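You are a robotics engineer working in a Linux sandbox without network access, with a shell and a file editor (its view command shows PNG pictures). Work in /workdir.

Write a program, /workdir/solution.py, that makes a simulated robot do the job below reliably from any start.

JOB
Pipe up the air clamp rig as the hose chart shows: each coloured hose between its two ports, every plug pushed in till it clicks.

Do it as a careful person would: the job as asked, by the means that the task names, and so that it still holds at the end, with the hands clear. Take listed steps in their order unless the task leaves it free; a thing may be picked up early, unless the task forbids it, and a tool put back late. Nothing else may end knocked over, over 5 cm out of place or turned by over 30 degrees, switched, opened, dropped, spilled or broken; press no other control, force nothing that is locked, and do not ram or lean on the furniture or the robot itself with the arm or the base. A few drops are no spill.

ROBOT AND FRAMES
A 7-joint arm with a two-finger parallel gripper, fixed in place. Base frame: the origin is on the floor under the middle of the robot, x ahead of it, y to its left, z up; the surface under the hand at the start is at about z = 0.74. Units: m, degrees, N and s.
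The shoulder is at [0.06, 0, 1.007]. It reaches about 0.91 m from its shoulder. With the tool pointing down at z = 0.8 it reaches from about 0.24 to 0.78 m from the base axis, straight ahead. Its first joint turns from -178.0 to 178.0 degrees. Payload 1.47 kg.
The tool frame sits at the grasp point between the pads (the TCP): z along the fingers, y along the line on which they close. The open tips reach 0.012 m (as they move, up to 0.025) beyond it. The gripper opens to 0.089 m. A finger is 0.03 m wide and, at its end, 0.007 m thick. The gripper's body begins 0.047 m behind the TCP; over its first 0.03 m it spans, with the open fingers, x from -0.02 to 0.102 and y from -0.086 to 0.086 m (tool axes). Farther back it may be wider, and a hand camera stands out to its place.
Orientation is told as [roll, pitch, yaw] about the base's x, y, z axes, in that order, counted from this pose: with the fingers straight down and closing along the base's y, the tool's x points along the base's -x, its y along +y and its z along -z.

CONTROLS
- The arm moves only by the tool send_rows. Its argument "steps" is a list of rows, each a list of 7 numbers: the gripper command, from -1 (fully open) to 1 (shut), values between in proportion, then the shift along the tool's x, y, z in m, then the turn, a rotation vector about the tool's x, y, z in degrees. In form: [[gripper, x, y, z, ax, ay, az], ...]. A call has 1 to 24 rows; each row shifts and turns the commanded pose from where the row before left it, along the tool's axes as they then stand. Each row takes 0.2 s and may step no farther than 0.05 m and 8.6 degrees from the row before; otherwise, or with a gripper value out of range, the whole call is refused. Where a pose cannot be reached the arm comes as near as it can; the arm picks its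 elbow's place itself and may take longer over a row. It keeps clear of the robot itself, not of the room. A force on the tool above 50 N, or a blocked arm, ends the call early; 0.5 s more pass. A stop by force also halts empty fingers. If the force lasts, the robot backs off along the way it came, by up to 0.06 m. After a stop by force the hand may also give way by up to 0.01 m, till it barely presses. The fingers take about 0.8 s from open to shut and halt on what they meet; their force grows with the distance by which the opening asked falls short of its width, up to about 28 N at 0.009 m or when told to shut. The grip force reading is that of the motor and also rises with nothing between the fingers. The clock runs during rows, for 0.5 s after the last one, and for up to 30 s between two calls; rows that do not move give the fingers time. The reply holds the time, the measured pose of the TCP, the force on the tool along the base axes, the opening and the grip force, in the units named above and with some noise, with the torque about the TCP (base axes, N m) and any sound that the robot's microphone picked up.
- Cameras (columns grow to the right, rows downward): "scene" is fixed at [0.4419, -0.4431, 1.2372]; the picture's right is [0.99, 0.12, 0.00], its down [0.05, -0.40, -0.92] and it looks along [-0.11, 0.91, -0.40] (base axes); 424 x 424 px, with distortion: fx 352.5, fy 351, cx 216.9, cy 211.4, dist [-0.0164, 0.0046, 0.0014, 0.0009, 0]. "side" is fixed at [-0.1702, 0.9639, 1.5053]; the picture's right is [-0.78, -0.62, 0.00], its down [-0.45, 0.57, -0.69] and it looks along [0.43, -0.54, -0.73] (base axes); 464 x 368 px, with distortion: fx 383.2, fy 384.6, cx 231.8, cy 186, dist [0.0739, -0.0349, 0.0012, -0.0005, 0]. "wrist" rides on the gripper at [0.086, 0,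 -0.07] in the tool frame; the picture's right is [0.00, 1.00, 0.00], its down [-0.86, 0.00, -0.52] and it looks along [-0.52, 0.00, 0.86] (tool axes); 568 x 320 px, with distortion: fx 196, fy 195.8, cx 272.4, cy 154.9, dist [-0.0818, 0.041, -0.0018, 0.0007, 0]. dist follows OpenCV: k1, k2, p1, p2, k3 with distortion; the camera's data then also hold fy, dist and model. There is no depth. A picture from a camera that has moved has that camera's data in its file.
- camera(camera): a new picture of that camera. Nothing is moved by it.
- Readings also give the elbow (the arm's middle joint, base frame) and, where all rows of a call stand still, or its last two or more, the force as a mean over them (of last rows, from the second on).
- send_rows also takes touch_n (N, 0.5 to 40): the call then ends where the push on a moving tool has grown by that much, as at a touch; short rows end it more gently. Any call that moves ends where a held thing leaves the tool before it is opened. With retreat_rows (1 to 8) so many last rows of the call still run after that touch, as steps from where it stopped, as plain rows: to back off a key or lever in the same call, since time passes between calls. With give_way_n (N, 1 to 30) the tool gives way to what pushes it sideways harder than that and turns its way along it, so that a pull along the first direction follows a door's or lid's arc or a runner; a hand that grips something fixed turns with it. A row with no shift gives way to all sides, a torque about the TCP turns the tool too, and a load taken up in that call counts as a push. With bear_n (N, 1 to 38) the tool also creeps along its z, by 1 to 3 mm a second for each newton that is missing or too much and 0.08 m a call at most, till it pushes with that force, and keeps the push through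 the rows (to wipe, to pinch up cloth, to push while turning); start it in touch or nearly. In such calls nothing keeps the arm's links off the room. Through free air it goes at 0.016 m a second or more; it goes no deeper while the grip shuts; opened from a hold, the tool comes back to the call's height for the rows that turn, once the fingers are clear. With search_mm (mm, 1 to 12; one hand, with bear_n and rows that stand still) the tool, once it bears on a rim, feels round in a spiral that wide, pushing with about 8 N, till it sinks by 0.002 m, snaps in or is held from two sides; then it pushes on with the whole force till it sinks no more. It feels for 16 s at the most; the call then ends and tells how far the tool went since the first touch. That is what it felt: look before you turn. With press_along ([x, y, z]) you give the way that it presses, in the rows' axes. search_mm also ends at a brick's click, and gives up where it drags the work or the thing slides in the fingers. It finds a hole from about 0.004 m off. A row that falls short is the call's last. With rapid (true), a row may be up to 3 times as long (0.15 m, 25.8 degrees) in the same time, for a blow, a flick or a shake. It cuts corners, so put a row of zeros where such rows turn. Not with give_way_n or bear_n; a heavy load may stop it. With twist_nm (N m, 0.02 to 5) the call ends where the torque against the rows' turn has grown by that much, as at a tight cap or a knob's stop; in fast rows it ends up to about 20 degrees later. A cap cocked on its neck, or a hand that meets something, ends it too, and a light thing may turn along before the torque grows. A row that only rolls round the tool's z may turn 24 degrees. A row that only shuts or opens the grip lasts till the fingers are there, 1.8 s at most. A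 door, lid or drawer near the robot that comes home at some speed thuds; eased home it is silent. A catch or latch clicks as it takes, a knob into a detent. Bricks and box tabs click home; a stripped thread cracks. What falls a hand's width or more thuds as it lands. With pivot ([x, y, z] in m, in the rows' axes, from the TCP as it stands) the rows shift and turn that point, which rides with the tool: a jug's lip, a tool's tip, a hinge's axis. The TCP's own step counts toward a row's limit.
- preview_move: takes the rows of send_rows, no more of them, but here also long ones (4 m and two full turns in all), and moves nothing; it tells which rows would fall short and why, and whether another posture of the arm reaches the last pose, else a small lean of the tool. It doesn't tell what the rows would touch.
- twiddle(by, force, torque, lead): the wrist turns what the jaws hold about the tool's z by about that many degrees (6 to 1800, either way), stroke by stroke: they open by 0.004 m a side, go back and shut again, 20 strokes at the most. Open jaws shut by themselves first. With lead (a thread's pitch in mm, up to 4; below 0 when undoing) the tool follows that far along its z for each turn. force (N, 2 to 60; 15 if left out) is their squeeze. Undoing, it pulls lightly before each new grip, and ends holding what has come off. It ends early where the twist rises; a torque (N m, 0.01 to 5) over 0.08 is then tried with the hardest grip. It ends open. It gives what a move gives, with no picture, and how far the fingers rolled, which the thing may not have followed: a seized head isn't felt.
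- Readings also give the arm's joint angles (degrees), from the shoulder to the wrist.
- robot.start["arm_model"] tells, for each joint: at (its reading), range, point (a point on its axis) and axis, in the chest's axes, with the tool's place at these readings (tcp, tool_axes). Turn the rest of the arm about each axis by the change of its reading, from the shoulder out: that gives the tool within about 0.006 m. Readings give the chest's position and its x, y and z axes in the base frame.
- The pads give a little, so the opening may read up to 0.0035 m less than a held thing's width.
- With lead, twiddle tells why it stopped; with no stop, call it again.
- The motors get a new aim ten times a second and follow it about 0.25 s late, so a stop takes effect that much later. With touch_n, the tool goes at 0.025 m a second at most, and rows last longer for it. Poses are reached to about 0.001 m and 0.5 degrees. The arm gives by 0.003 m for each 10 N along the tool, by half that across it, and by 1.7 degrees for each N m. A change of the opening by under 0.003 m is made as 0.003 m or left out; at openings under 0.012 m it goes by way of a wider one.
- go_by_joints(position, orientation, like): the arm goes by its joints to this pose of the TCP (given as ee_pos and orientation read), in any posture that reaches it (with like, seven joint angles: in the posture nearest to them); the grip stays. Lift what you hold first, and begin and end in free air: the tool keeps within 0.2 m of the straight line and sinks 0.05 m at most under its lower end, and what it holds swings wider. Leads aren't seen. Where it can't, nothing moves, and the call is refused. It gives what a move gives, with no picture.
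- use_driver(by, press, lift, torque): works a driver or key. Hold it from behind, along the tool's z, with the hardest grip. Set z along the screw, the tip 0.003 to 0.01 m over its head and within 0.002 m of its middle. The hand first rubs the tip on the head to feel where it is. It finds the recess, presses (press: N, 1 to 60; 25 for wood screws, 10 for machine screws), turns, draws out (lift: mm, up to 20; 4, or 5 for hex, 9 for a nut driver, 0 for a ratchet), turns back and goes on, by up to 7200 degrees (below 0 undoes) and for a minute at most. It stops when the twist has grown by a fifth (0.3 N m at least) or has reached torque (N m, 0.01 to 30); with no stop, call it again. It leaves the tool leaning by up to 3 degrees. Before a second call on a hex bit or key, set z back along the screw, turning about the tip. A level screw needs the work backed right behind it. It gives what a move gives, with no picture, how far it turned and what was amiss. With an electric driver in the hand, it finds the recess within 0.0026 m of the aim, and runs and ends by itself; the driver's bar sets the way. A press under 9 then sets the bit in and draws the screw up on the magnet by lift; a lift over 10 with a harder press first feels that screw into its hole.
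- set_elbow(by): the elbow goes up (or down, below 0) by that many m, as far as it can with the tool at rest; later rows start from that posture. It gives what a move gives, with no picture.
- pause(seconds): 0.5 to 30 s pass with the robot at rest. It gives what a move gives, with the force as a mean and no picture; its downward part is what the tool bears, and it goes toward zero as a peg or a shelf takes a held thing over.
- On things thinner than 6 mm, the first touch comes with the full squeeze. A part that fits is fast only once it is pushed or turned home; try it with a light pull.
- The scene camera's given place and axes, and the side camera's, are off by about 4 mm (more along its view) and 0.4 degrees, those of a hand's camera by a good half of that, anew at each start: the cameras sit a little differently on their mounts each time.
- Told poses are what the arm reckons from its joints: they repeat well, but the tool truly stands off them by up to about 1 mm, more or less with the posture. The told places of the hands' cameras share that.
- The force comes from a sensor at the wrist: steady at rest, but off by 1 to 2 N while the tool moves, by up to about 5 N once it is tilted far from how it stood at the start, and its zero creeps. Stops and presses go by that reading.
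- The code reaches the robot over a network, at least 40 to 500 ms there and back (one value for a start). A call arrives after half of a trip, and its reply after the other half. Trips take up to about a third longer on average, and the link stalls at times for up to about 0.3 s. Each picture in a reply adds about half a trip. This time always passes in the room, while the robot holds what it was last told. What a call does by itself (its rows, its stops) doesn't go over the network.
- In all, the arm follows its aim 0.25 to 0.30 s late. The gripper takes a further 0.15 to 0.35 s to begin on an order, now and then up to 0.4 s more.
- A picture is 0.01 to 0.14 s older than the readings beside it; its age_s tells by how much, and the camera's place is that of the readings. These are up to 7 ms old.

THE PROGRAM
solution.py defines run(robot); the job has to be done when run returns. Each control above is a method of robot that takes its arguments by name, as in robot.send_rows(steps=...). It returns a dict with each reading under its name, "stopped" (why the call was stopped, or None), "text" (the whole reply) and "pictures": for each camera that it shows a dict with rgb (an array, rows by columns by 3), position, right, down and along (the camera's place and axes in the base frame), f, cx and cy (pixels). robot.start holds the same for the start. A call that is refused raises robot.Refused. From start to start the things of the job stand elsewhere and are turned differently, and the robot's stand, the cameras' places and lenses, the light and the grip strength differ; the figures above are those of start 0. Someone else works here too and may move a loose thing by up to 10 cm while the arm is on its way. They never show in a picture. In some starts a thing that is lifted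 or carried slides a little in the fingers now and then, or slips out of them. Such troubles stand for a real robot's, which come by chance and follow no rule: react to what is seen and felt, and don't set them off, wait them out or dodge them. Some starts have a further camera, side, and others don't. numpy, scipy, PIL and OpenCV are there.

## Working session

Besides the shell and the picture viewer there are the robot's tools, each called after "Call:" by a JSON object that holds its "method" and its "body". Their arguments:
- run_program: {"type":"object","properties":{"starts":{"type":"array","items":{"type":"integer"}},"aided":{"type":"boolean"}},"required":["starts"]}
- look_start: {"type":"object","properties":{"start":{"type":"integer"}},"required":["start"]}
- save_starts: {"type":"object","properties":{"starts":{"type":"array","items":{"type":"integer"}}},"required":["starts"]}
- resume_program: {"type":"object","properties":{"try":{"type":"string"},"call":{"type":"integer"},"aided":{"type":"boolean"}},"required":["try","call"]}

Start 0 reads:
time: 0.0
ee_pos: [0.4167, 0.2853, 1.0599]
orientation: [0.0, 0.0, 0.0]
wrist_force: [0.0, 0.0, 0.0]
wrist_torque: [0.0, 0.0, 0.0]
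finger_gap: 0.0887
grip_force: 0.1
joint angles: [38.7, -4.5, -0.1, 106.6, 0.0, 77.8, -141.3]
elbow: [0.0829, 0.0179, 1.303]
chest position: [0.0001, -0.0001, 1.007]
chest axes: [[1.0, 0.0, 0.0], [0.0, 1.0, 0.0], [0.0, 0.0, 1.0]]
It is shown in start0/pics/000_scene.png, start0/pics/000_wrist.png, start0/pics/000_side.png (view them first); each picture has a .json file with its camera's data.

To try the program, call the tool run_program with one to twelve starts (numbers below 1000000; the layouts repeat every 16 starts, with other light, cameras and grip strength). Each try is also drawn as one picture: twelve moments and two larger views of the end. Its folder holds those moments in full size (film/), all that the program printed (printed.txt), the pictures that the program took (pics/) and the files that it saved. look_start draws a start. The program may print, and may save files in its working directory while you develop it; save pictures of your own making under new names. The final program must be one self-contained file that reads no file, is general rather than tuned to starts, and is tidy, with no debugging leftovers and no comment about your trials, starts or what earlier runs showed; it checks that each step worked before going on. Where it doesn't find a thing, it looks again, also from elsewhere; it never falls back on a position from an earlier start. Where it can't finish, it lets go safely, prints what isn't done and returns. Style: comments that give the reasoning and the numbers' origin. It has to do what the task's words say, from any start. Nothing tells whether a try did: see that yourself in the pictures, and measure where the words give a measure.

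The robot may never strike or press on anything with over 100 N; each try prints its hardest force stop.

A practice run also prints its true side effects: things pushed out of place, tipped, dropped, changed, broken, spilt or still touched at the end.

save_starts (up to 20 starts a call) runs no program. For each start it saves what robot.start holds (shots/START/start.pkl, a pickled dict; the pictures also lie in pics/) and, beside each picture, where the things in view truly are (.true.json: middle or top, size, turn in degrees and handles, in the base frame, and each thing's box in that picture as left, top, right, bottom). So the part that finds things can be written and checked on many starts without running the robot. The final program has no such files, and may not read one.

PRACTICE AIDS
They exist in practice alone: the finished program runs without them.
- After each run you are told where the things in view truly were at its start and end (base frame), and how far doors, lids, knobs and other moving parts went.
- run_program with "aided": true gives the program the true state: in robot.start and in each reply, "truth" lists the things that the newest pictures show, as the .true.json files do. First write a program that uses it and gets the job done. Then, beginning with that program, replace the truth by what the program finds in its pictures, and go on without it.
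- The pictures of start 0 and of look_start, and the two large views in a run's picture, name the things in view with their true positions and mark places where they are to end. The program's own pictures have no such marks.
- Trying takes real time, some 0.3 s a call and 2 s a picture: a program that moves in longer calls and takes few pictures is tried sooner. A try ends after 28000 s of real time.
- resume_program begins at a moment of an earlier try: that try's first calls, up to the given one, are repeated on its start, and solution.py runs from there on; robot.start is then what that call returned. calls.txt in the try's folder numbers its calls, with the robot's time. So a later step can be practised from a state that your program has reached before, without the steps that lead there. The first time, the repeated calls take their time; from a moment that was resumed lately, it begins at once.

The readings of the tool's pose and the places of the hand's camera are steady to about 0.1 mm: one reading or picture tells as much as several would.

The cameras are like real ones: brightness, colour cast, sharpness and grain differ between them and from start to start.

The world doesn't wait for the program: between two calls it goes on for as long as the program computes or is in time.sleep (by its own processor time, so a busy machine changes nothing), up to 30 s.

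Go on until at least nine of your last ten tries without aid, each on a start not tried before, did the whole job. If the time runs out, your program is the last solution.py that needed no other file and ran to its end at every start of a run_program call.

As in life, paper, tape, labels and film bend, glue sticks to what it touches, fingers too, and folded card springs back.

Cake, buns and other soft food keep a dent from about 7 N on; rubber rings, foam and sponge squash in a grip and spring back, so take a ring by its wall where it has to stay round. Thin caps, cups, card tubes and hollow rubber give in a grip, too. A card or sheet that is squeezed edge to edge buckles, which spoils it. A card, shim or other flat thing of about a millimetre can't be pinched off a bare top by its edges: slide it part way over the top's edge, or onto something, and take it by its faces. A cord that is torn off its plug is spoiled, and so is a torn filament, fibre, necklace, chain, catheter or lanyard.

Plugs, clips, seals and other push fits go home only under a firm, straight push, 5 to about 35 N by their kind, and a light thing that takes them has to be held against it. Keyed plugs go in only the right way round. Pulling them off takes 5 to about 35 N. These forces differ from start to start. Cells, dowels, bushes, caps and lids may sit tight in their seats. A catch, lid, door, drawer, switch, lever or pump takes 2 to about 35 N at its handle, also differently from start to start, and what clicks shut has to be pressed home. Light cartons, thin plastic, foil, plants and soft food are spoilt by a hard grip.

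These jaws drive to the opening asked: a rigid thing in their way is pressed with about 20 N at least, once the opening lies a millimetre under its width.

```bash
cd /workdir; ls -laR . | head -50; cat start0/pics/*.json; nproc; free -g; python3 -V; pip list 2>/dev/null
```

```text
.:
total 16
drwxr-xr-x  4 agent agent 4096 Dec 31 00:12 .
drwxr-xr-x 22 root  root  4096 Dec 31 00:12 ..
drwxr-xr-x  2 agent agent 4096 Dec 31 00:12 pics
drwxr-xr-x  3 agent agent 4096 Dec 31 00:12 start0

./pics:
total 8
drwxr-xr-x 2 agent agent 4096 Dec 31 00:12 .
drwxr-xr-x 4 agent agent 4096 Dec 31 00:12 ..

./start0:
total 12
drwxr-xr-x 3 agent agent 4096 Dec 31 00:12 .
drwxr-xr-x 4 agent agent 4096 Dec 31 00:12 ..
drwxr-xr-x 2 agent agent 4096 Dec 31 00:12 pics

./start0/pics:
total 836
drwxr-xr-x 2 agent agent   4096 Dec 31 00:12 .
drwxr-xr-x 3 agent agent   4096 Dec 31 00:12 ..
-rw-r--r-- 1 agent agent    276 Jan  1  1970 000_scene.json
-rw-r--r-- 1 agent agent 292196 Jan  1  1970 000_scene.png
-rw-r--r-- 1 agent agent    279 Jan  1  1970 000_side.json
-rw-r--r-- 1 agent agent 267417 Jan  1  1970 000_side.png
-rw-r--r-- 1 agent agent    274 Jan  1  1970 000_wrist.json
-rw-r--r-- 1 agent agent 269803 Jan  1  1970 000_wrist.png
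{"position": [0.4419, -0.4431, 1.2372], "right": [0.9923, 0.1238, 0.0], "down": [0.0498, -0.3991, -0.9155], "along": [-0.1133, 0.9085, -0.4022], "f": 352.5, "cx": 216.9, "cy": 211.4, "fy": 351.0, "dist": [-0.0164, 0.0046, 0.0014, 0.0009, 0], "model": "radial", "age_s": 0.108}{"position": [-0.1702, 0.9639, 1.5053], "right": [-0.7823, -0.6229, 0.0], "down": [-0.4519, 0.5676, -0.6882], "along": [0.4287, -0.5384, -0.7255], "f": 383.2, "cx": 231.8, "cy": 186.0, "fy": 384.6, "dist": [0.0739, -0.0349, 0.0012, -0.0005, 0], "model": "radial", "age_s": 0.128}{"position": [0.3309, 0.2852, 1.1301], "right": [-0.0003, 1.0, -0.0004], "down": [0.8559, 0.0005, 0.5172], "along": [0.5172, -0.0003, -0.8559], "f": 196.0, "cx": 272.4, "cy": 154.9, "fy": 195.8, "dist": [-0.0818, 0.041, -0.0018, 0.0007, 0], "model": "radial", "age_s": 0.12}2
               total        used        free      shared  buff/cache   available
Mem:               3           0           3           0           0           3
Swap:              0           0           0
Python 3.13.15
```

View /workdir/start0/pics/000_scene.png

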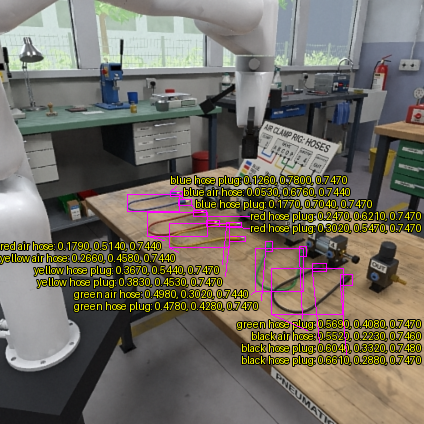

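View /workdir/start0/pics/000_wrist.png

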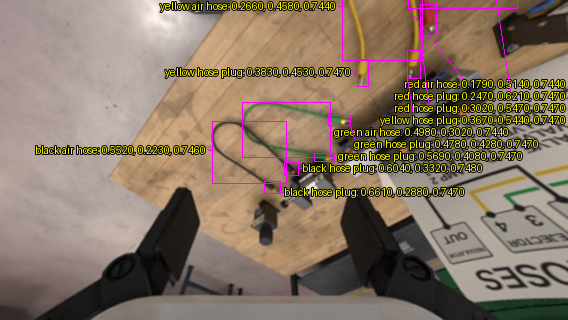

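View /workdir/start0/pics/000_side.png

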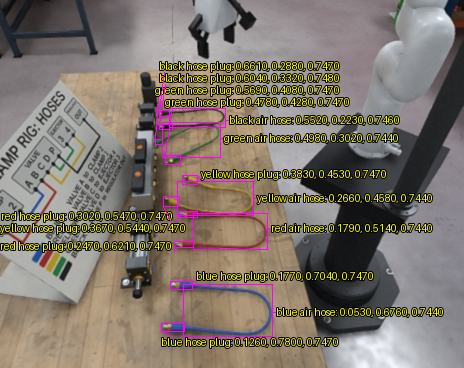

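Call:
{"method": "save_starts", "body": {"starts": [0,1,2,3,4,5,6,7,8,9,10,11,12,13,14,15]}}

```text
shots/0: start.pkl, pics/000_scene.true.json, pics/000_wrist.true.json, pics/000_side.true.json
shots/1: start.pkl, pics/000_scene.true.json, pics/000_wrist.true.json, pics/000_side.true.json
shots/2: start.pkl, pics/000_scene.true.json, pics/000_wrist.true.json, pics/000_side.true.json
shots/3: start.pkl, pics/000_scene.true.json, pics/000_wrist.true.json, pics/000_side.true.json
shots/4: start.pkl, pics/000_scene.true.json, pics/000_wrist.true.json, pics/000_side.true.json
shots/5: start.pkl, pics/000_scene.true.json, pics/000_wrist.true.json, pics/000_side.true.json
shots/6: start.pkl, pics/000_scene.true.json, pics/000_wrist.true.json, pics/000_side.true.json
shots/7: start.pkl, pics/000_scene.true.json, pics/000_wrist.true.json, pics/000_side.true.json
shots/8: start.pkl, pics/000_scene.true.json, pics/000_wrist.true.json, pics/000_side.true.json
shots/9: start.pkl, pics/000_scene.true.json, pics/000_wrist.true.json, pics/000_side.true.json
shots/10: start.pkl, pics/000_scene.true.json, pics/000_wrist.true.json, pics/000_side.true.json
shots/11: start.pkl, pics/000_scene.true.json, pics/000_wrist.true.json, pics/000_side.true.json
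shots/12: start.pkl, pics/000_scene.true.json, pics/000_wrist.true.json, pics/000_side.true.json
shots/13: start.pkl, pics/000_scene.true.json, pics/000_wrist.true.json, pics/000_side.true.json
shots/14: start.pkl, pics/000_scene.true.json, pics/000_wrist.true.json, pics/000_side.true.json
shots/15: start.pkl, pics/000_scene.true.json, pics/000_wrist.true.json, pics/000_side.true.json
```

```bash
cd /workdir; ls -R shots/0; cat shots/0/pics/000_side.true.json; echo; python3 -c "
import pickle
d=pickle.load(open('shots/0/start.pkl','rb'))
for k,v in d.items():
    if k=='pictures':
        for c,p in v.items(): print(c,{a:(b if a!='rgb' else b.shape) for a,b in p.items()})
    else: print(k,repr(v))
"; python3 -c "
import cv2,scipy,numpy,PIL;print(cv2.__version__,scipy.__version__,numpy.__version__,PIL.__version__)"; python3 -c "import torch"; python3 -c "import sklearn"; python3 -c "import matplotlib"; which gcc g++ cc
```

```text
shots/0:
pics
start.pkl

shots/0/pics:
000_scene.json
000_scene.png
000_scene.true.json
000_side.json
000_side.png
000_side.true.json
000_wrist.json
000_wrist.png
000_wrist.true.json
{"time_s": 0.0, "things": [{"name": "blue air hose", "centre": [0.053, 0.676, 0.744], "corners": [[0.017, 0.613, 0.743], [0.159, 0.691, 0.747], [0.108, 0.768, 0.747], [-0.019, 0.666, 0.743]], "top_z": 0.747, "box": [183, 284, 272, 336]}, {"name": "blue hose plug", "centre": [0.126, 0.78, 0.747], "size": [0.015, 0.015, 0.046], "yaw": -56.0, "tilt": 90, "foot_top_z": [0.74, 0.755], "box": [161, 323, 184, 331]}, {"name": "blue hose plug", "centre": [0.177, 0.704, 0.747], "size": [0.015, 0.015, 0.046], "yaw": -56.0, "tilt": 90, "foot_top_z": [0.74, 0.755], "box": [170, 281, 192, 289]}, {"name": "red air hose", "centre": [0.179, 0.514, 0.744], "corners": [[0.146, 0.449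, 0.743], [0.284, 0.534, 0.747], [0.229, 0.608, 0.747], [0.107, 0.501, 0.743]], "top_z": 0.747, "box": [193, 213, 267, 249]}, {"name": "red hose plug", "centre": [0.247, 0.621, 0.747], "size": [0.015, 0.015, 0.046], "yaw": -54.0, "tilt": 90, "foot_top_z": [0.74, 0.755], "box": [174, 241, 193, 247]}, {"name": "red hose plug", "centre": [0.302, 0.547, 0.747], "size": [0.015, 0.015, 0.046], "yaw": -54.0, "tilt": 90, "foot_top_z": [0.74, 0.755], "box": [179, 211, 197, 217]}, {"name": "yellow air hose", "centre": [0.266, 0.458, 0.744], "corners": [[0.217, 0.395, 0.743], [0.362, 0.45, 0.747], [0.346, 0.54, 0.747], [0.196, 0.449, 0.743]], "top_z": 0.747, "box": [177, 181, 253, 215]}, {"name": "yellow hose plug", "centre": [0.367, 0.544, 0.747], "size": [0.015, 0.015, 0.046], "yaw": -80.0, "tilt": 90, "foot_top_z": [0.74, 0.755], "box": [163, 196, 179, 206]}, {"name": "yellow hose plug", "centre": [0.383, 0.453, 0.747], "size": [0.015, 0.015, 0.046], "yaw": -80.0, "tilt": 90, "foot_top_z": [0.74, 0.755], "box": [182, 175, 197, 184]}, {"name": "green air hose", "centre": [0.498, 0.302, 0.744], "corners": [[0.453, 0.246, 0.743], [0.516, 0.232, 0.743], [0.564, 0.387, 0.747], [0.473, 0.406, 0.747]], "top_z": 0.747, "box": [162, 122, 220, 157]}, {"name": "green hose plug", "centre": [0.478, 0.428, 0.747], "size": [0.015, 0.015, 0.046], "yaw": -12.0, "tilt": 90, "foot_top_z": [0.74, 0.755], "box": [165, 155, 180, 164]}, {"name": "green hose plug", "centre": [0.569, 0.408, 0.747], "size": [0.015, 0.015, 0.046], "yaw": -11.0, "tilt": 90, "foot_top_z": [0.74, 0.755], "box": [155, 139, 162, 144]}, {"name": "black air hose", "centre": [0.552, 0.223, 0.746], "corners": [[0.484, 0.194, 0.747], [0.534, 0.154, 0.743], [0.647, 0.271, 0.747], [0.588, 0.317, 0.749]], "top_z": 0.75, "box": [169, 108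, 225, 127]}, {"name": "black hose plug", "centre": [0.604, 0.332, 0.748], "size": [0.015, 0.015, 0.046], "yaw": -47.0, "tilt": 87, "foot_top_z": [0.739, 0.757], "box": [159, 124, 172, 129]}, {"name": "black hose plug", "centre": [0.661, 0.288, 0.747], "size": [0.015, 0.015, 0.046], "yaw": -40.0, "tilt": 90, "foot_top_z": [0.74, 0.755], "box": [159, 110, 169, 116]}]}
stopped None
text 'time: 0.0\nee_pos: [0.4167, 0.2853, 1.0599]\norientation: [0.0, 0.0, 0.0]\nwrist_force: [0.0, 0.0, 0.0]\nwrist_torque: [0.0, 0.0, 0.0]\nfinger_gap: 0.0887\ngrip_force: 0.1\njoint angles: [38.7, -4.5, -0.1, 106.6, 0.0, 77.8, -141.3]\nelbow: [0.0829, 0.0179, 1.303]\nchest position: [0.0001, -0.0001, 1.007]\nchest axes: [[1.0, 0.0, 0.0], [0.0, 1.0, 0.0], [0.0, 0.0, 1.0]]'
time 0.0
ee_pos [0.4167, 0.2853, 1.0599]
orientation [0.0, 0.0, 0.0]
wrist_force [0.0, 0.0, 0.0]
wrist_torque [0.0, 0.0, 0.0]
finger_gap 0.0887
grip_force 0.1
joint angles [38.7, -4.5, -0.1, 106.6, 0.0, 77.8, -141.3]
elbow [0.0829, 0.0179, 1.303]
chest position [0.0001, -0.0001, 1.007]
chest axes [[1.0, 0.0, 0.0], [0.0, 1.0, 0.0], [0.0, 0.0, 1.0]]
scene {'position': array([ 0.4419, -0.4431,  1.2372]), 'right': array([0.9923, 0.1238, 0.    ]), 'down': array([ 0.0498, -0.3991, -0.9155]), 'along': array([-0.1133,  0.9085, -0.4022]), 'f': 352.5, 'cx': 216.9, 'cy': 211.4, 'fy': 351.0, 'dist': array([-0.0164,  0.0046,  0.0014,  0.0009,  0.    ]), 'model': 'radial', 'age_s': 0.108, 'rgb': (424, 424, 3)}
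wrist {'position': array([0.3309, 0.2852, 1.1301]), 'right': array([-3.e-04,  1.e+00, -4.e-04]), 'down': array([8.559e-01, 5.000e-04, 5.172e-01]), 'along': array([ 5.172e-01, -3.000e-04, -8.559e-01]), 'f': 196.0, 'cx': 272.4, 'cy': 154.9, 'fy': 195.8, 'dist': array([-0.0818,  0.041 , -0.0018,  0.0007,  0.    ]), 'model': 'radial', 'age_s': 0.12, 'rgb': (320, 568, 3)}
side {'position': array([-0.1702,  0.9639,  1.5053]), 'right': array([-0.7823, -0.6229,  0.    ]), 'down': array([-0.4519,  0.5676, -0.6882]), 'along': array([ 0.4287, -0.5384, -0.7255]), 'f': 383.2, 'cx': 231.8, 'cy': 186.0, 'fy': 384.6, 'dist': array([ 0.0739, -0.0349,  0.0012, -0.0005,  0.    ]), 'model': 'radial', 'age_s': 0.128, 'rgb': (368, 464, 3)}
arm_model {'at': [38.74, -4.48, -0.06, 106.64, -0.02, 77.82, -141.31], 'range': [[-175.0, 175.0], [-116.0, 118.0], [-175.0, 175.0], [-3.0, 181.0], [-175.0, 175.0], [-95.0, 178.0], [-175.0, 175.0]], 'point': [[0.06, 0.0, 0.0], [0.06, 0.0, 0.0], [0.0422, -0.0143, 0.2921], [0.083, 0.0184, 0.2962], [0.3572, 0.2378, 0.2998], [0.3572, 0.2378, 0.2998], [0.4165, 0.2853, 0.2028]], 'axis': [[0.0, 0.0, 1.0], [-0.6258, 0.78, 0.0], [-0.0609, -0.0488, 0.997], [-0.6249, 0.7807, 0.0001], [0.7632, 0.6109, -0.2108], [-0.6249, 0.7807, -0.0002], [0.0003, -0.0001, -1.0]], 'slides': [False, False, False, False, False, False, False], 'tcp': [0.4166, 0.2853, 0.053], 'tool_axes': [[-1.0, 0.0002, -0.0003], [0.0002, 1.0, -0.0001], [0.0003, -0.0001, -1.0]]}
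4.12.0 1.16.1 2.3.5 12.3.0Traceback (most recent call last):
  File "<string>", line 1, in <module>
    import torch
ModuleNotFoundError: No module named 'torch'
Traceback (most recent call last):
  File "<string>", line 1, in <module>
    import sklearn
ModuleNotFoundError: No module named 'sklearn'
Traceback (most recent call last):
  File "<string>", line 1, in <module>
    import matplotlib
ModuleNotFoundError: No module named 'matplotlib'
which: no gcc in (/usr/local/sbin:/usr/local/bin:/usr/sbin:/usr/bin:/sbin:/bin)
which: no g++ in (/usr/local/sbin:/usr/local/bin:/usr/sbin:/usr/bin:/sbin:/bin)
which: no cc in (/usr/local/sbin:/usr/local/bin:/usr/sbin:/usr/bin:/sbin:/bin)
```

```bash
cd /workdir; mkdir -p v; cat > tools_mont.py <<'E'
import pickle,cv2,numpy as np,sys
def load(s): return pickle.load(open(f'shots/{s}/start.pkl','rb'))
def mont(ims,cols):
    h=max(i.shape[0] for i in ims); w=max(i.shape[1] for i in ims)
    rows=(len(ims)+cols-1)//cols
    o=np.zeros((rows*h,cols*w,3),np.uint8)
    for k,i in enumerate(ims):
        o[k//cols*h:k//cols*h+i.shape[0],k%cols*w:k%cols*w+i.shape[1]]=i
    return o
def save(n,rgb): cv2.imwrite(n,rgb[:,:,::-1])
if __name__=='__main__':
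  for cam in ['scene','wrist','side']:
    ims=[]
    for s in range(16):
        d=load(s)
        if cam in d['pictures']:
            i=d['pictures'][cam]['rgb'].copy()
            cv2.putText(i,str(s),(5,20),0,0.7,(255,255,0),2); ims.append(i)
    save(f'v/m_{cam}.png',mont(ims,4 if cam!='wrist' else 3))
  for s in range(16):
    d=load(s); print(s,d['ee_pos'],d['orientation'],d['joint angles'],d['chest position'],[(c,p['rgb'].shape[:2],p['f'],np.round(p['position'],2).tolist()) for c,p in d['pictures'].items()])
E
python3 tools_mont.py
```

```text
0 [0.4167, 0.2853, 1.0599] [0.0, 0.0, 0.0] [38.7, -4.5, -0.1, 106.6, 0.0, 77.8, -141.3] [0.0001, -0.0001, 1.007] [('scene', (424, 424), 352.5, [0.44, -0.44, 1.24]), ('wrist', (320, 568), 196.0, [0.33, 0.29, 1.13]), ('side', (368, 464), 383.2, [-0.17, 0.96, 1.51])]
1 [0.2651, 0.2645, 1.0295] [-0.1, 0.0, 0.0] [48.4, -28.2, 3.1, 133.2, 1.4, 75.1, -129.2] [-0.0, -0.0003, 1.007] [('scene', (424, 424), 428.1, [-0.36, 0.85, 1.3]), ('wrist', (320, 568), 196.0, [0.18, 0.26, 1.1]), ('side', (368, 464), 406.8, [0.55, -0.33, 1.47])]
2 [0.1852, 0.4172, 1.0587] [0.1, 0.0, 0.1] [72.5, -8.6, 0.7, 111.2, 0.1, 77.3, -106.9] [0.0, -0.0, 1.0072] [('scene', (424, 424), 434.1, [-0.42, 0.91, 1.21]), ('wrist', (320, 568), 196.0, [0.1, 0.42, 1.13]), ('side', (368, 464), 437.2, [0.39, -0.21, 1.62])]
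3 [0.1678, 0.5051, 1.0367] [0.0, 0.0, -0.1] [77.0, 7.3, 1.0, 96.7, -0.1, 76.0, -101.9] [0.0001, 0.0001, 1.007] [('scene', (424, 424), 424.4, [-0.4, 0.95, 1.09]), ('wrist', (320, 568), 196.0, [0.08, 0.51, 1.11]), ('side', (368, 464), 393.6, [0.46, -0.3, 1.55])]
4 [0.2967, 0.3701, 1.0411] [0.0, 0.0, 0.0] [57.5, -7.8, -0.1, 113.2, 0.0, 74.5, -122.5] [-0.0, 0.0, 1.0069] [('scene', (424, 424), 561.7, [-0.65, 1.04, 1.35]), ('wrist', (320, 568), 196.0, [0.21, 0.37, 1.11]), ('side', (368, 464), 400.1, [0.68, -0.3, 1.44])]
5 [0.3953, 0.3125, 1.0705] [0.0, 0.0, 0.0] [42.9, -4.1, 0.1, 104.5, 0.0, 79.6, -137.1] [0.0001, -0.0001, 1.0071] [('scene', (424, 424), 431.7, [0.73, -0.4, 1.21]), ('wrist', (320, 568), 196.0, [0.31, 0.31, 1.14]), ('side', (368, 464), 476.0, [-0.49, 0.67, 1.2])]
6 [0.0036, 0.3864, 1.1015] [0.0, 0.0, -0.1] [95.5, -16.7, 2.3, 112.0, 0.7, 84.7, -82.3] [0.0001, 0.0, 1.0068] [('scene', (424, 424), 561.7, [-0.84, 0.79, 1.23]), ('wrist', (320, 568), 196.0, [-0.08, 0.39, 1.17]), ('side', (368, 464), 371.6, [0.45, -0.3, 1.51])]
7 [0.3485, 0.397, 1.0809] [0.0, 0.0, 0.0] [52.1, 2.4, 2.0, 95.5, -0.1, 82.1, -125.9] [0.0, -0.0, 1.0072] [('scene', (424, 424), 391.1, [0.85, -0.28, 1.27]), ('wrist', (320, 568), 196.0, [0.26, 0.4, 1.15]), ('side', (368, 464), 489.6, [0.63, -0.8, 2.05])]
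8 [0.3704, 0.1274, 1.0422] [0.0, 0.0, 0.0] [67.1, -35.5, -34.0, 130.3, -19.2, 80.9, -138.5] [-0.0, 0.0, 1.0069] [('scene', (424, 424), 387.4, [-0.54, 0.55, 1.18]), ('wrist', (320, 568), 196.0, [0.28, 0.13, 1.11]), ('side', (368, 464), 489.6, [-0.47, 0.57, 1.9])]
9 [0.3856, 0.0653, 1.0806] [0.0, 0.0, 0.0] [77.4, -45.6, -42.9, 122.9, -29.1, 93.5, -137.5] [0.0, 0.0, 1.0071] [('scene', (424, 424), 473.9, [-0.49, 0.8, 1.08]), ('wrist', (320, 568), 196.0, [0.3, 0.07, 1.15]), ('side', (368, 464), 430.6, [0.72, -0.23, 1.59])]
10 [0.1495, 0.3856, 1.1036] [0.0, 0.0, 0.0] [76.4, -15.6, 0.4, 110.6, 0.1, 85.0, -103.2] [0.0001, 0.0, 1.007] [('scene', (424, 424), 561.7, [-0.67, 1.14, 1.21]), ('wrist', (320, 568), 196.0, [0.06, 0.39, 1.17]), ('side', (368, 464), 398.0, [0.45, -0.31, 1.49])]
11 [0.3863, 0.3283, 1.064] [0.0, 0.0, 0.0] [44.3, -3.2, 0.8, 104.6, 0.0, 78.6, -134.9] [-0.0001, 0.0001, 1.007] [('scene', (424, 424), 443.9, [0.22, -0.45, 1.31]), ('wrist', (320, 568), 196.0, [0.3, 0.33, 1.13]), ('side', (368, 464), 425.8, [-0.43, 0.62, 1.44])]
12 [0.3879, 0.1968, 1.0992] [-0.1, 0.0, 0.0] [57.4, -19.8, -21.3, 113.6, -7.2, 85.1, -142.2] [-0.0001, 0.0001, 1.0069] [('scene', (424, 424), 389.5, [-0.5, 0.48, 1.29]), ('wrist', (320, 568), 196.0, [0.3, 0.2, 1.17]), ('side', (368, 464), 489.6, [-0.45, 0.51, 1.92])]
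13 [0.316, 0.4302, 1.1035] [0.0, 0.0, 0.0] [56.6, 5.0, 2.8, 88.6, -0.3, 86.4, -120.6] [0.0001, 0.0001, 1.0069] [('scene', (424, 424), 442.8, [-0.53, 0.59, 1.3]), ('wrist', (320, 568), 196.0, [0.23, 0.43, 1.17]), ('side', (368, 464), 489.6, [0.57, -0.39, 1.9])]
14 [0.4628, 0.0398, 1.0272] [-0.1, 0.1, 0.0] [81.6, -35.5, -59.8, 119.9, -30.5, 81.3, -147.7] [-0.0001, -0.0003, 1.007] [('scene', (424, 424), 449.2, [-0.46, 0.77, 1.11]), ('wrist', (320, 568), 196.0, [0.38, 0.04, 1.1]), ('side', (368, 464), 361.3, [0.86, -0.21, 1.46])]
15 [0.1226, 0.3445, 1.0675] [0.0, 0.1, -0.2] [79.4, -25.0, 0.2, 124.6, 0.1, 80.4, -100.2] [0.0001, -0.0, 1.0073] [('scene', (424, 424), 429.4, [0.71, -0.37, 1.26]), ('wrist', (320, 568), 196.0, [0.04, 0.34, 1.14]), ('side', (368, 464), 489.6, [0.64, -0.98, 1.83])]
```

View /workdir/v/m_scene.png

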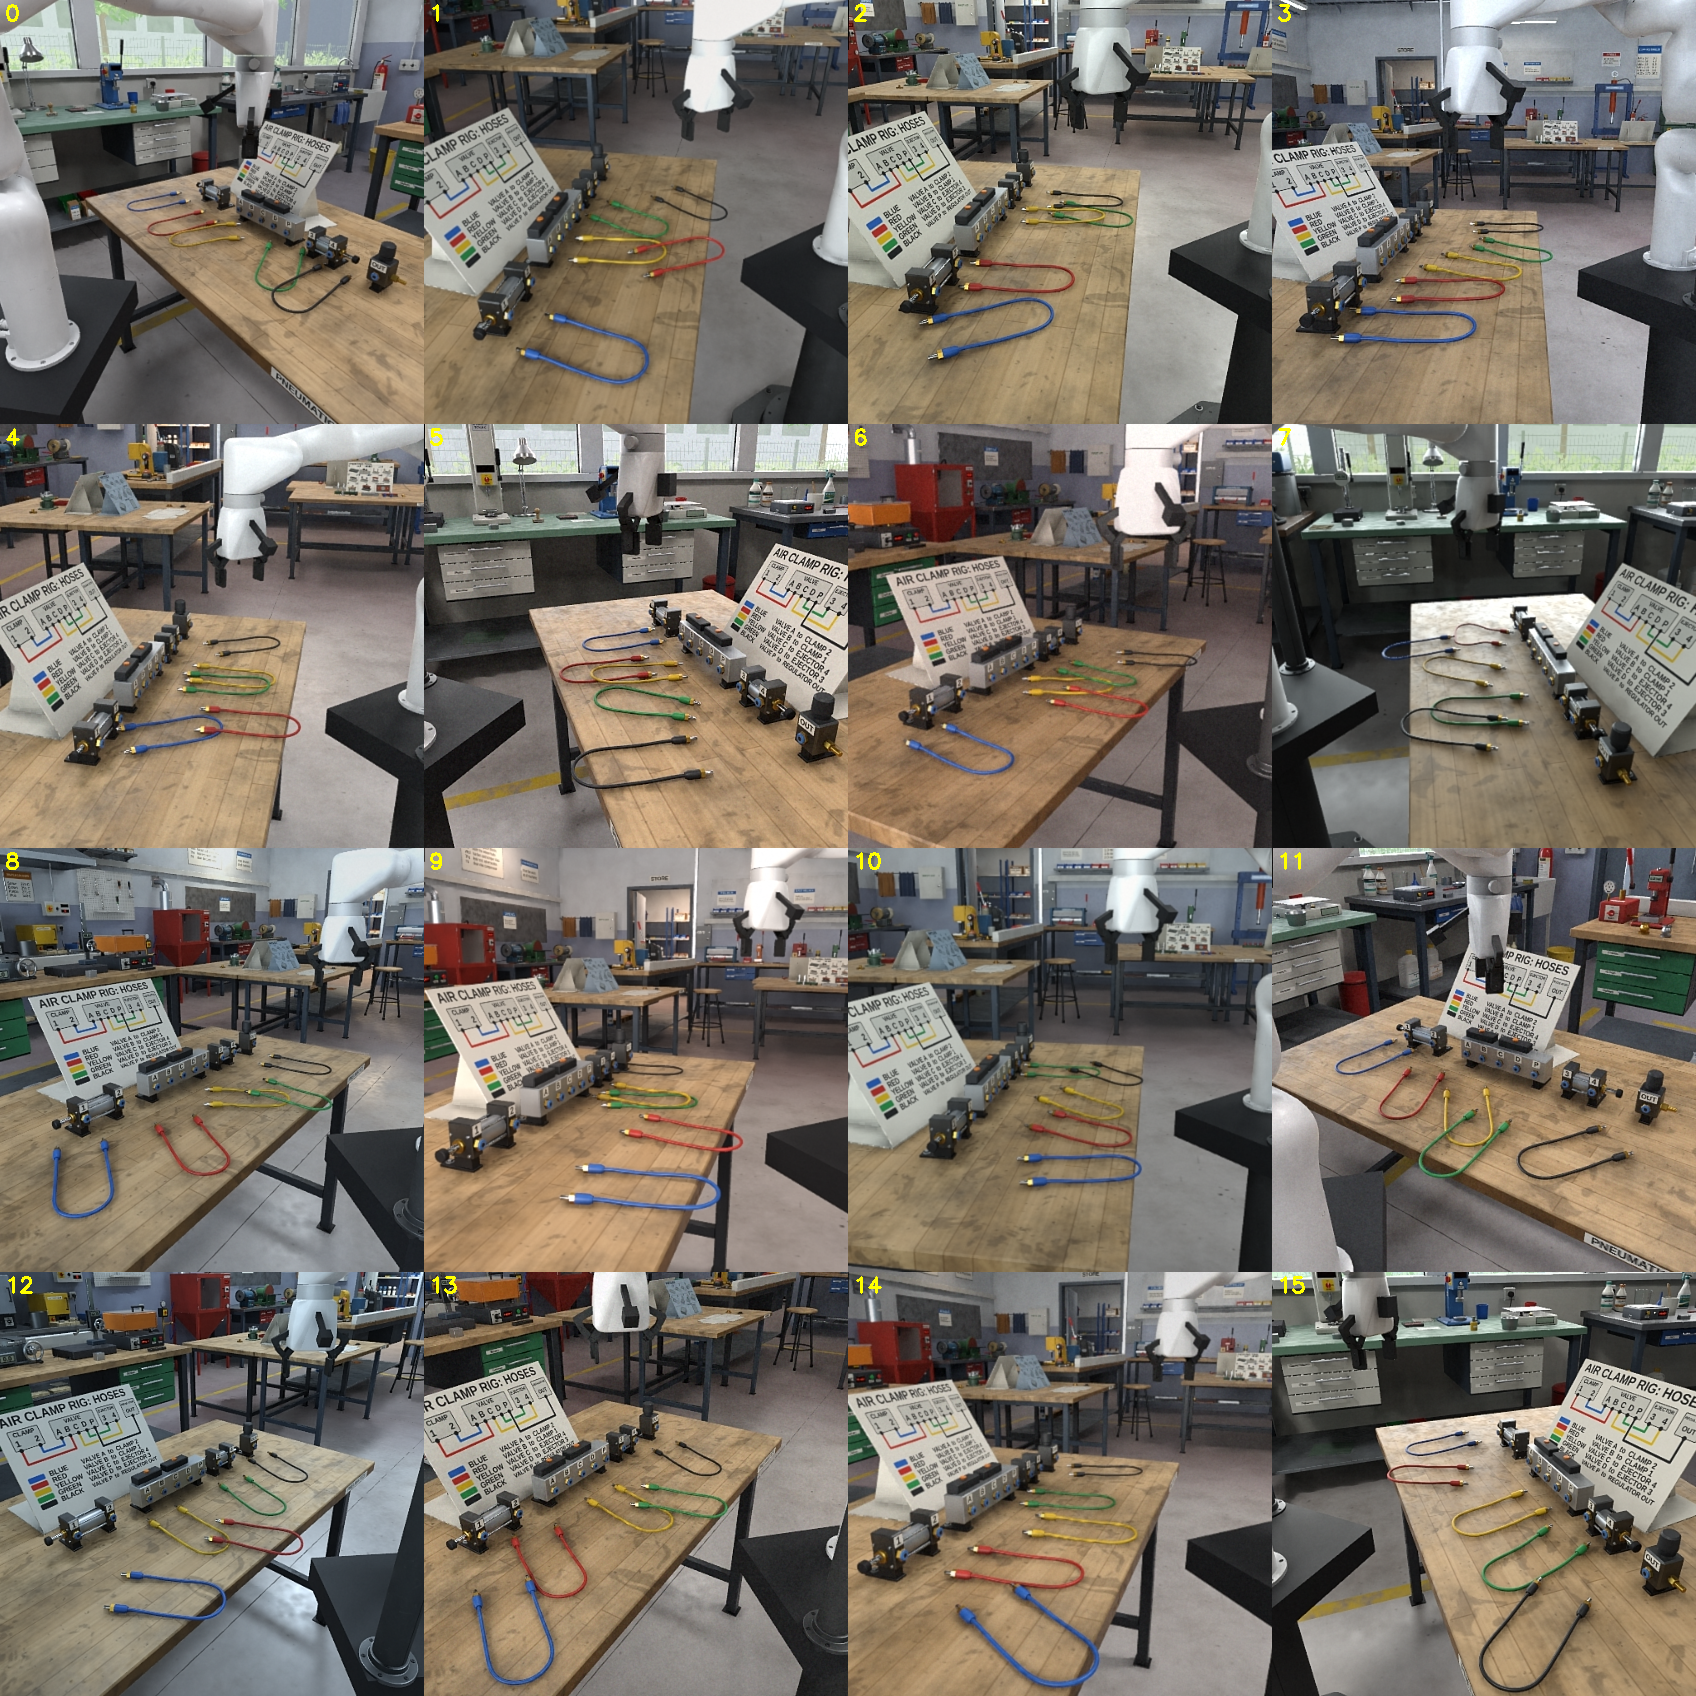

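View /workdir/v/m_wrist.png

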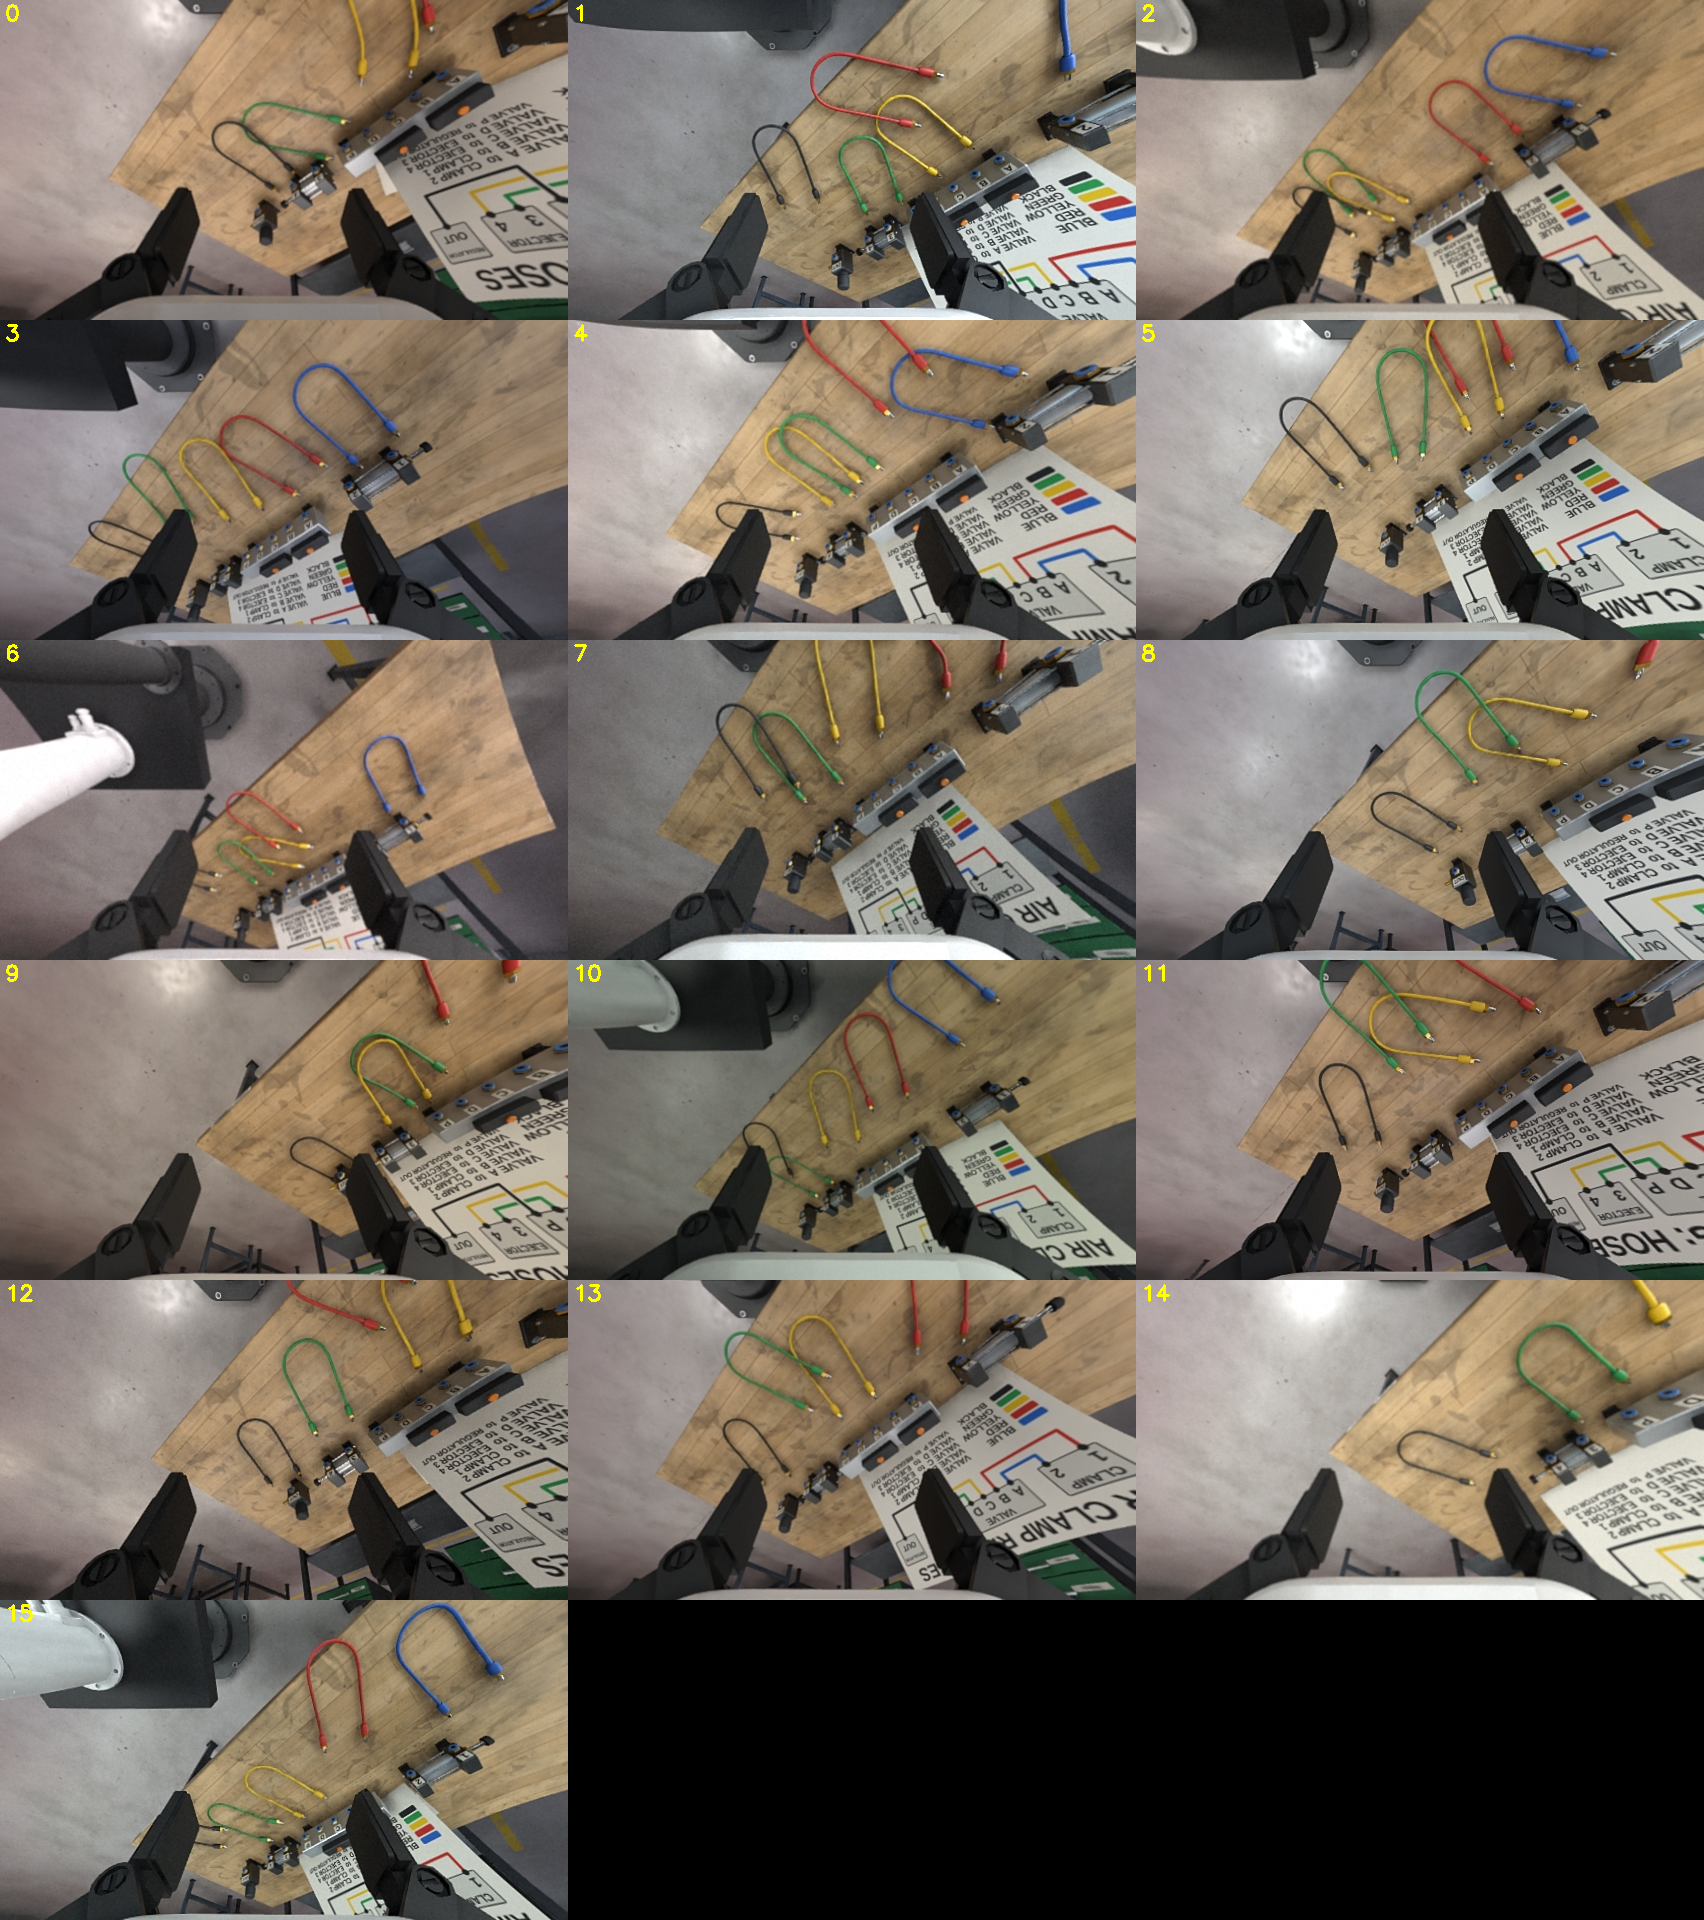

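View /workdir/v/m_side.png

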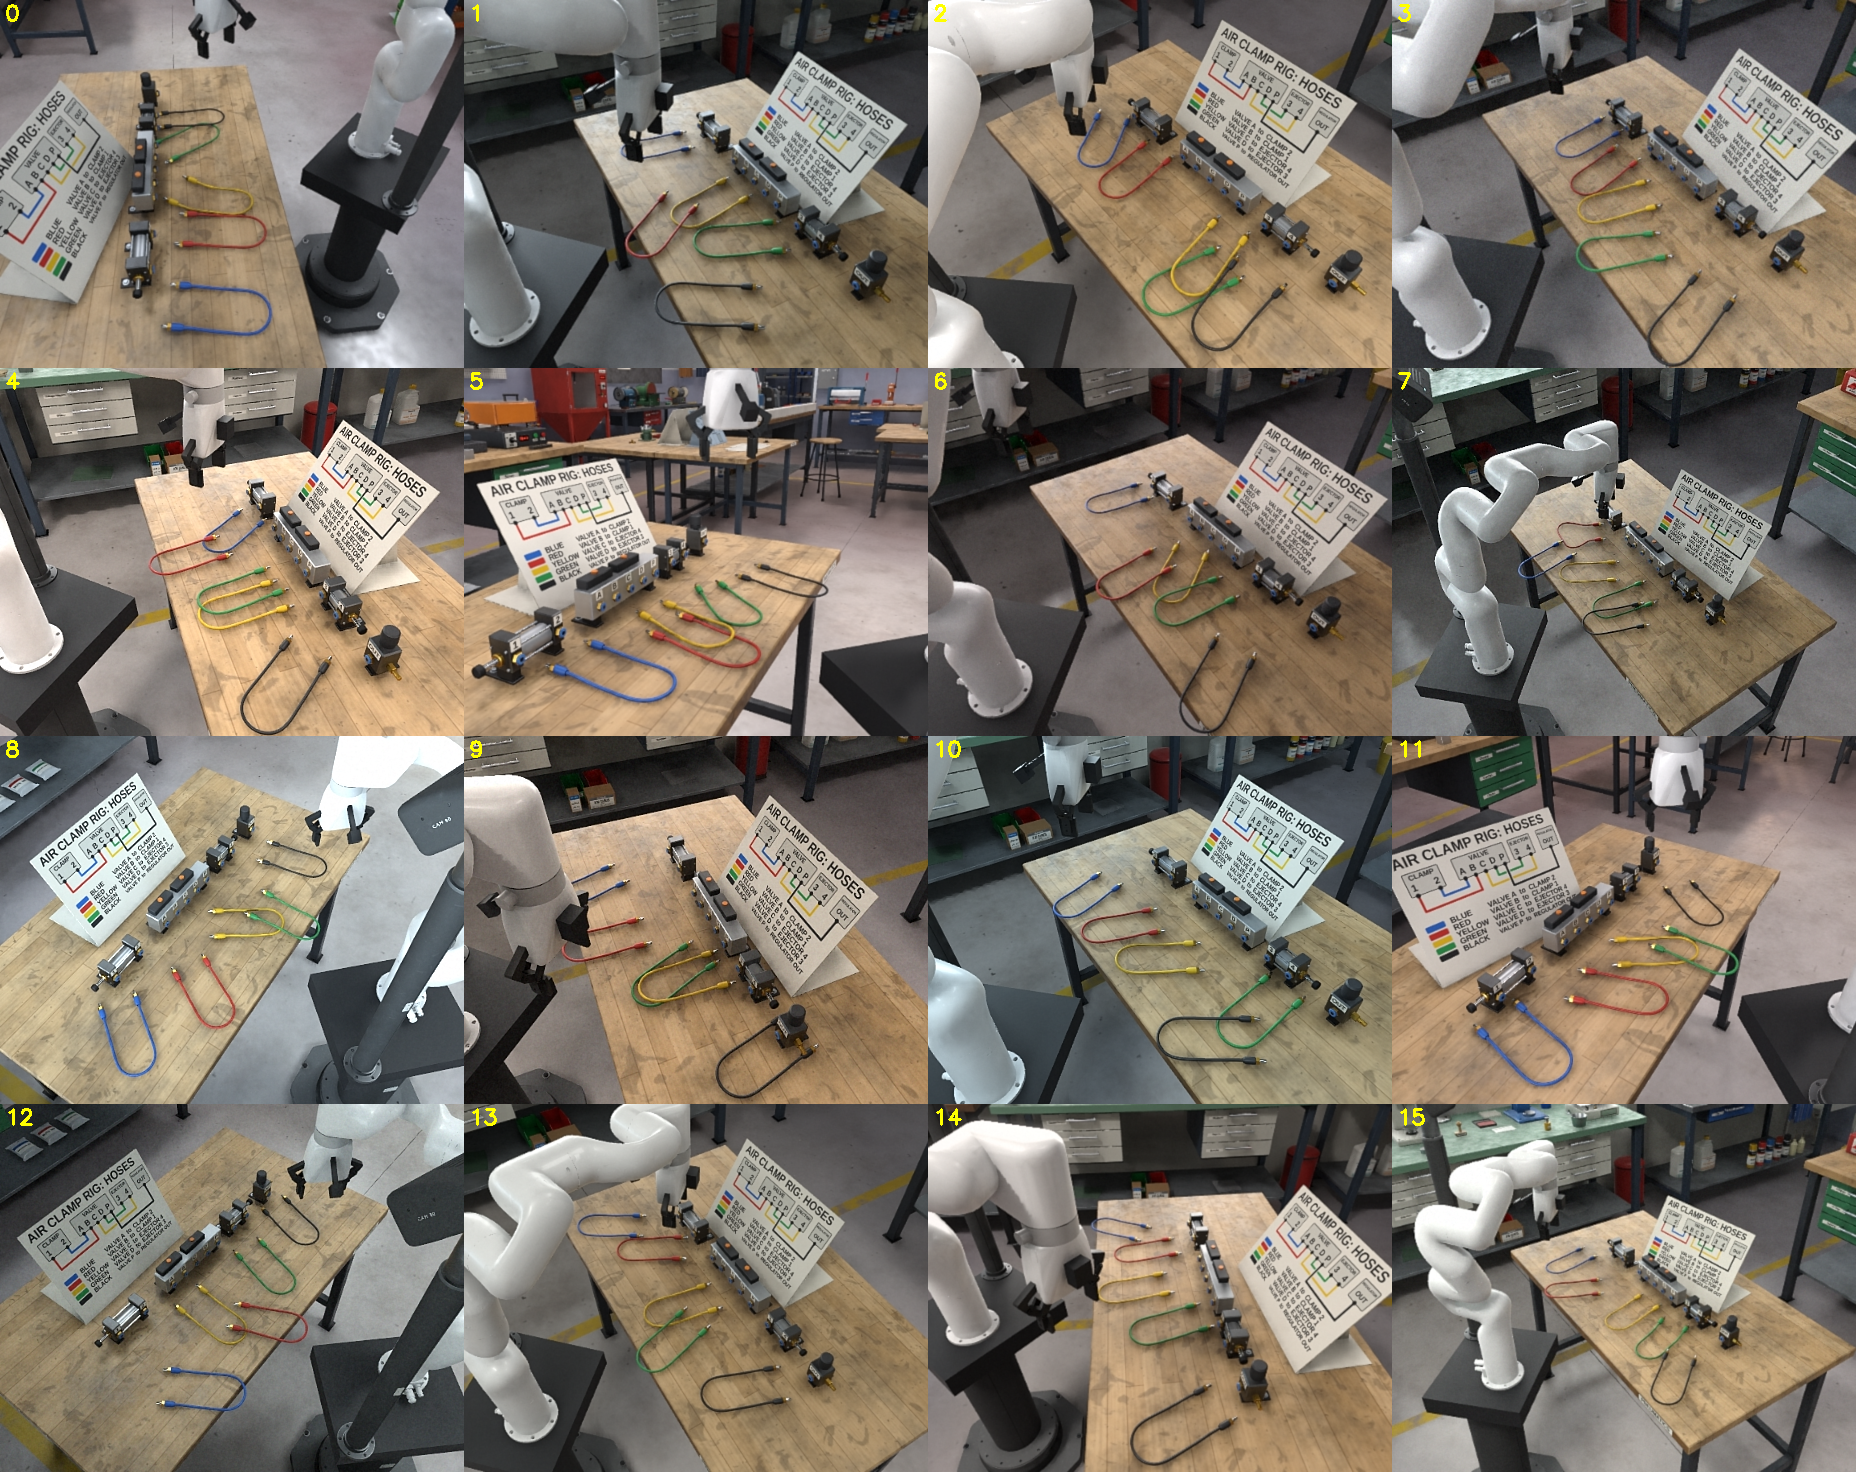

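```bash
cd /workdir; python3 -c "
from tools_mont import *
a=load(11)['pictures']['scene']['rgb'][80:330,40:424]
b=load(5)['pictures']['side']['rgb'][80:330,0:384]
save('v/a.png',cv2.resize(np.vstack([a,b]),None,fx=3.5,fy=3.5,interpolation=cv2.INTER_CUBIC))
"; cat shots/11/pics/000_scene.true.json | head -c 600; cat shots/*/pics/*.true.json | grep -o '"name": "[^"]*"' | sort | uniq -c
```

```text
{"time_s": 0.0, "things": [{"name": "blue air hose", "centre": [0.113, 0.669, 0.744], "corners": [[0.078, 0.605, 0.743], [0.219, 0.685, 0.747], [0.167, 0.761, 0.747], [0.041, 0.659, 0.743]], "top_z": 0.747, "box": [63, 195, 132, 227]}, {"name": "blue hose plug", "centre": [0.185, 0.773, 0.747], "size": [0.015, 0.015, 0.046], "yaw": -56.0, "tilt": 90, "foot_top_z": [0.74, 0.755], "box": [112, 190, 126, 197]}, {"name": "blue hose plug", "centre": [0.237, 0.697, 0.747], "size": [0.015, 0.015, 0.046], "yaw": -56.0, "tilt": 90, "foot_top_z": [0.74, 0.755], "box": [130, 200, 145, 208]}, {"name": "re     48 "name": "black air hose"
     96 "name": "black hose plug"
     48 "name": "blue air hose"
     96 "name": "blue hose plug"
     48 "name": "green air hose"
     96 "name": "green hose plug"
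      3 "name": "hose chart"
     48 "name": "red air hose"
     96 "name": "red hose plug"
     48 "name": "yellow air hose"
     96 "name": "yellow hose plug"
```

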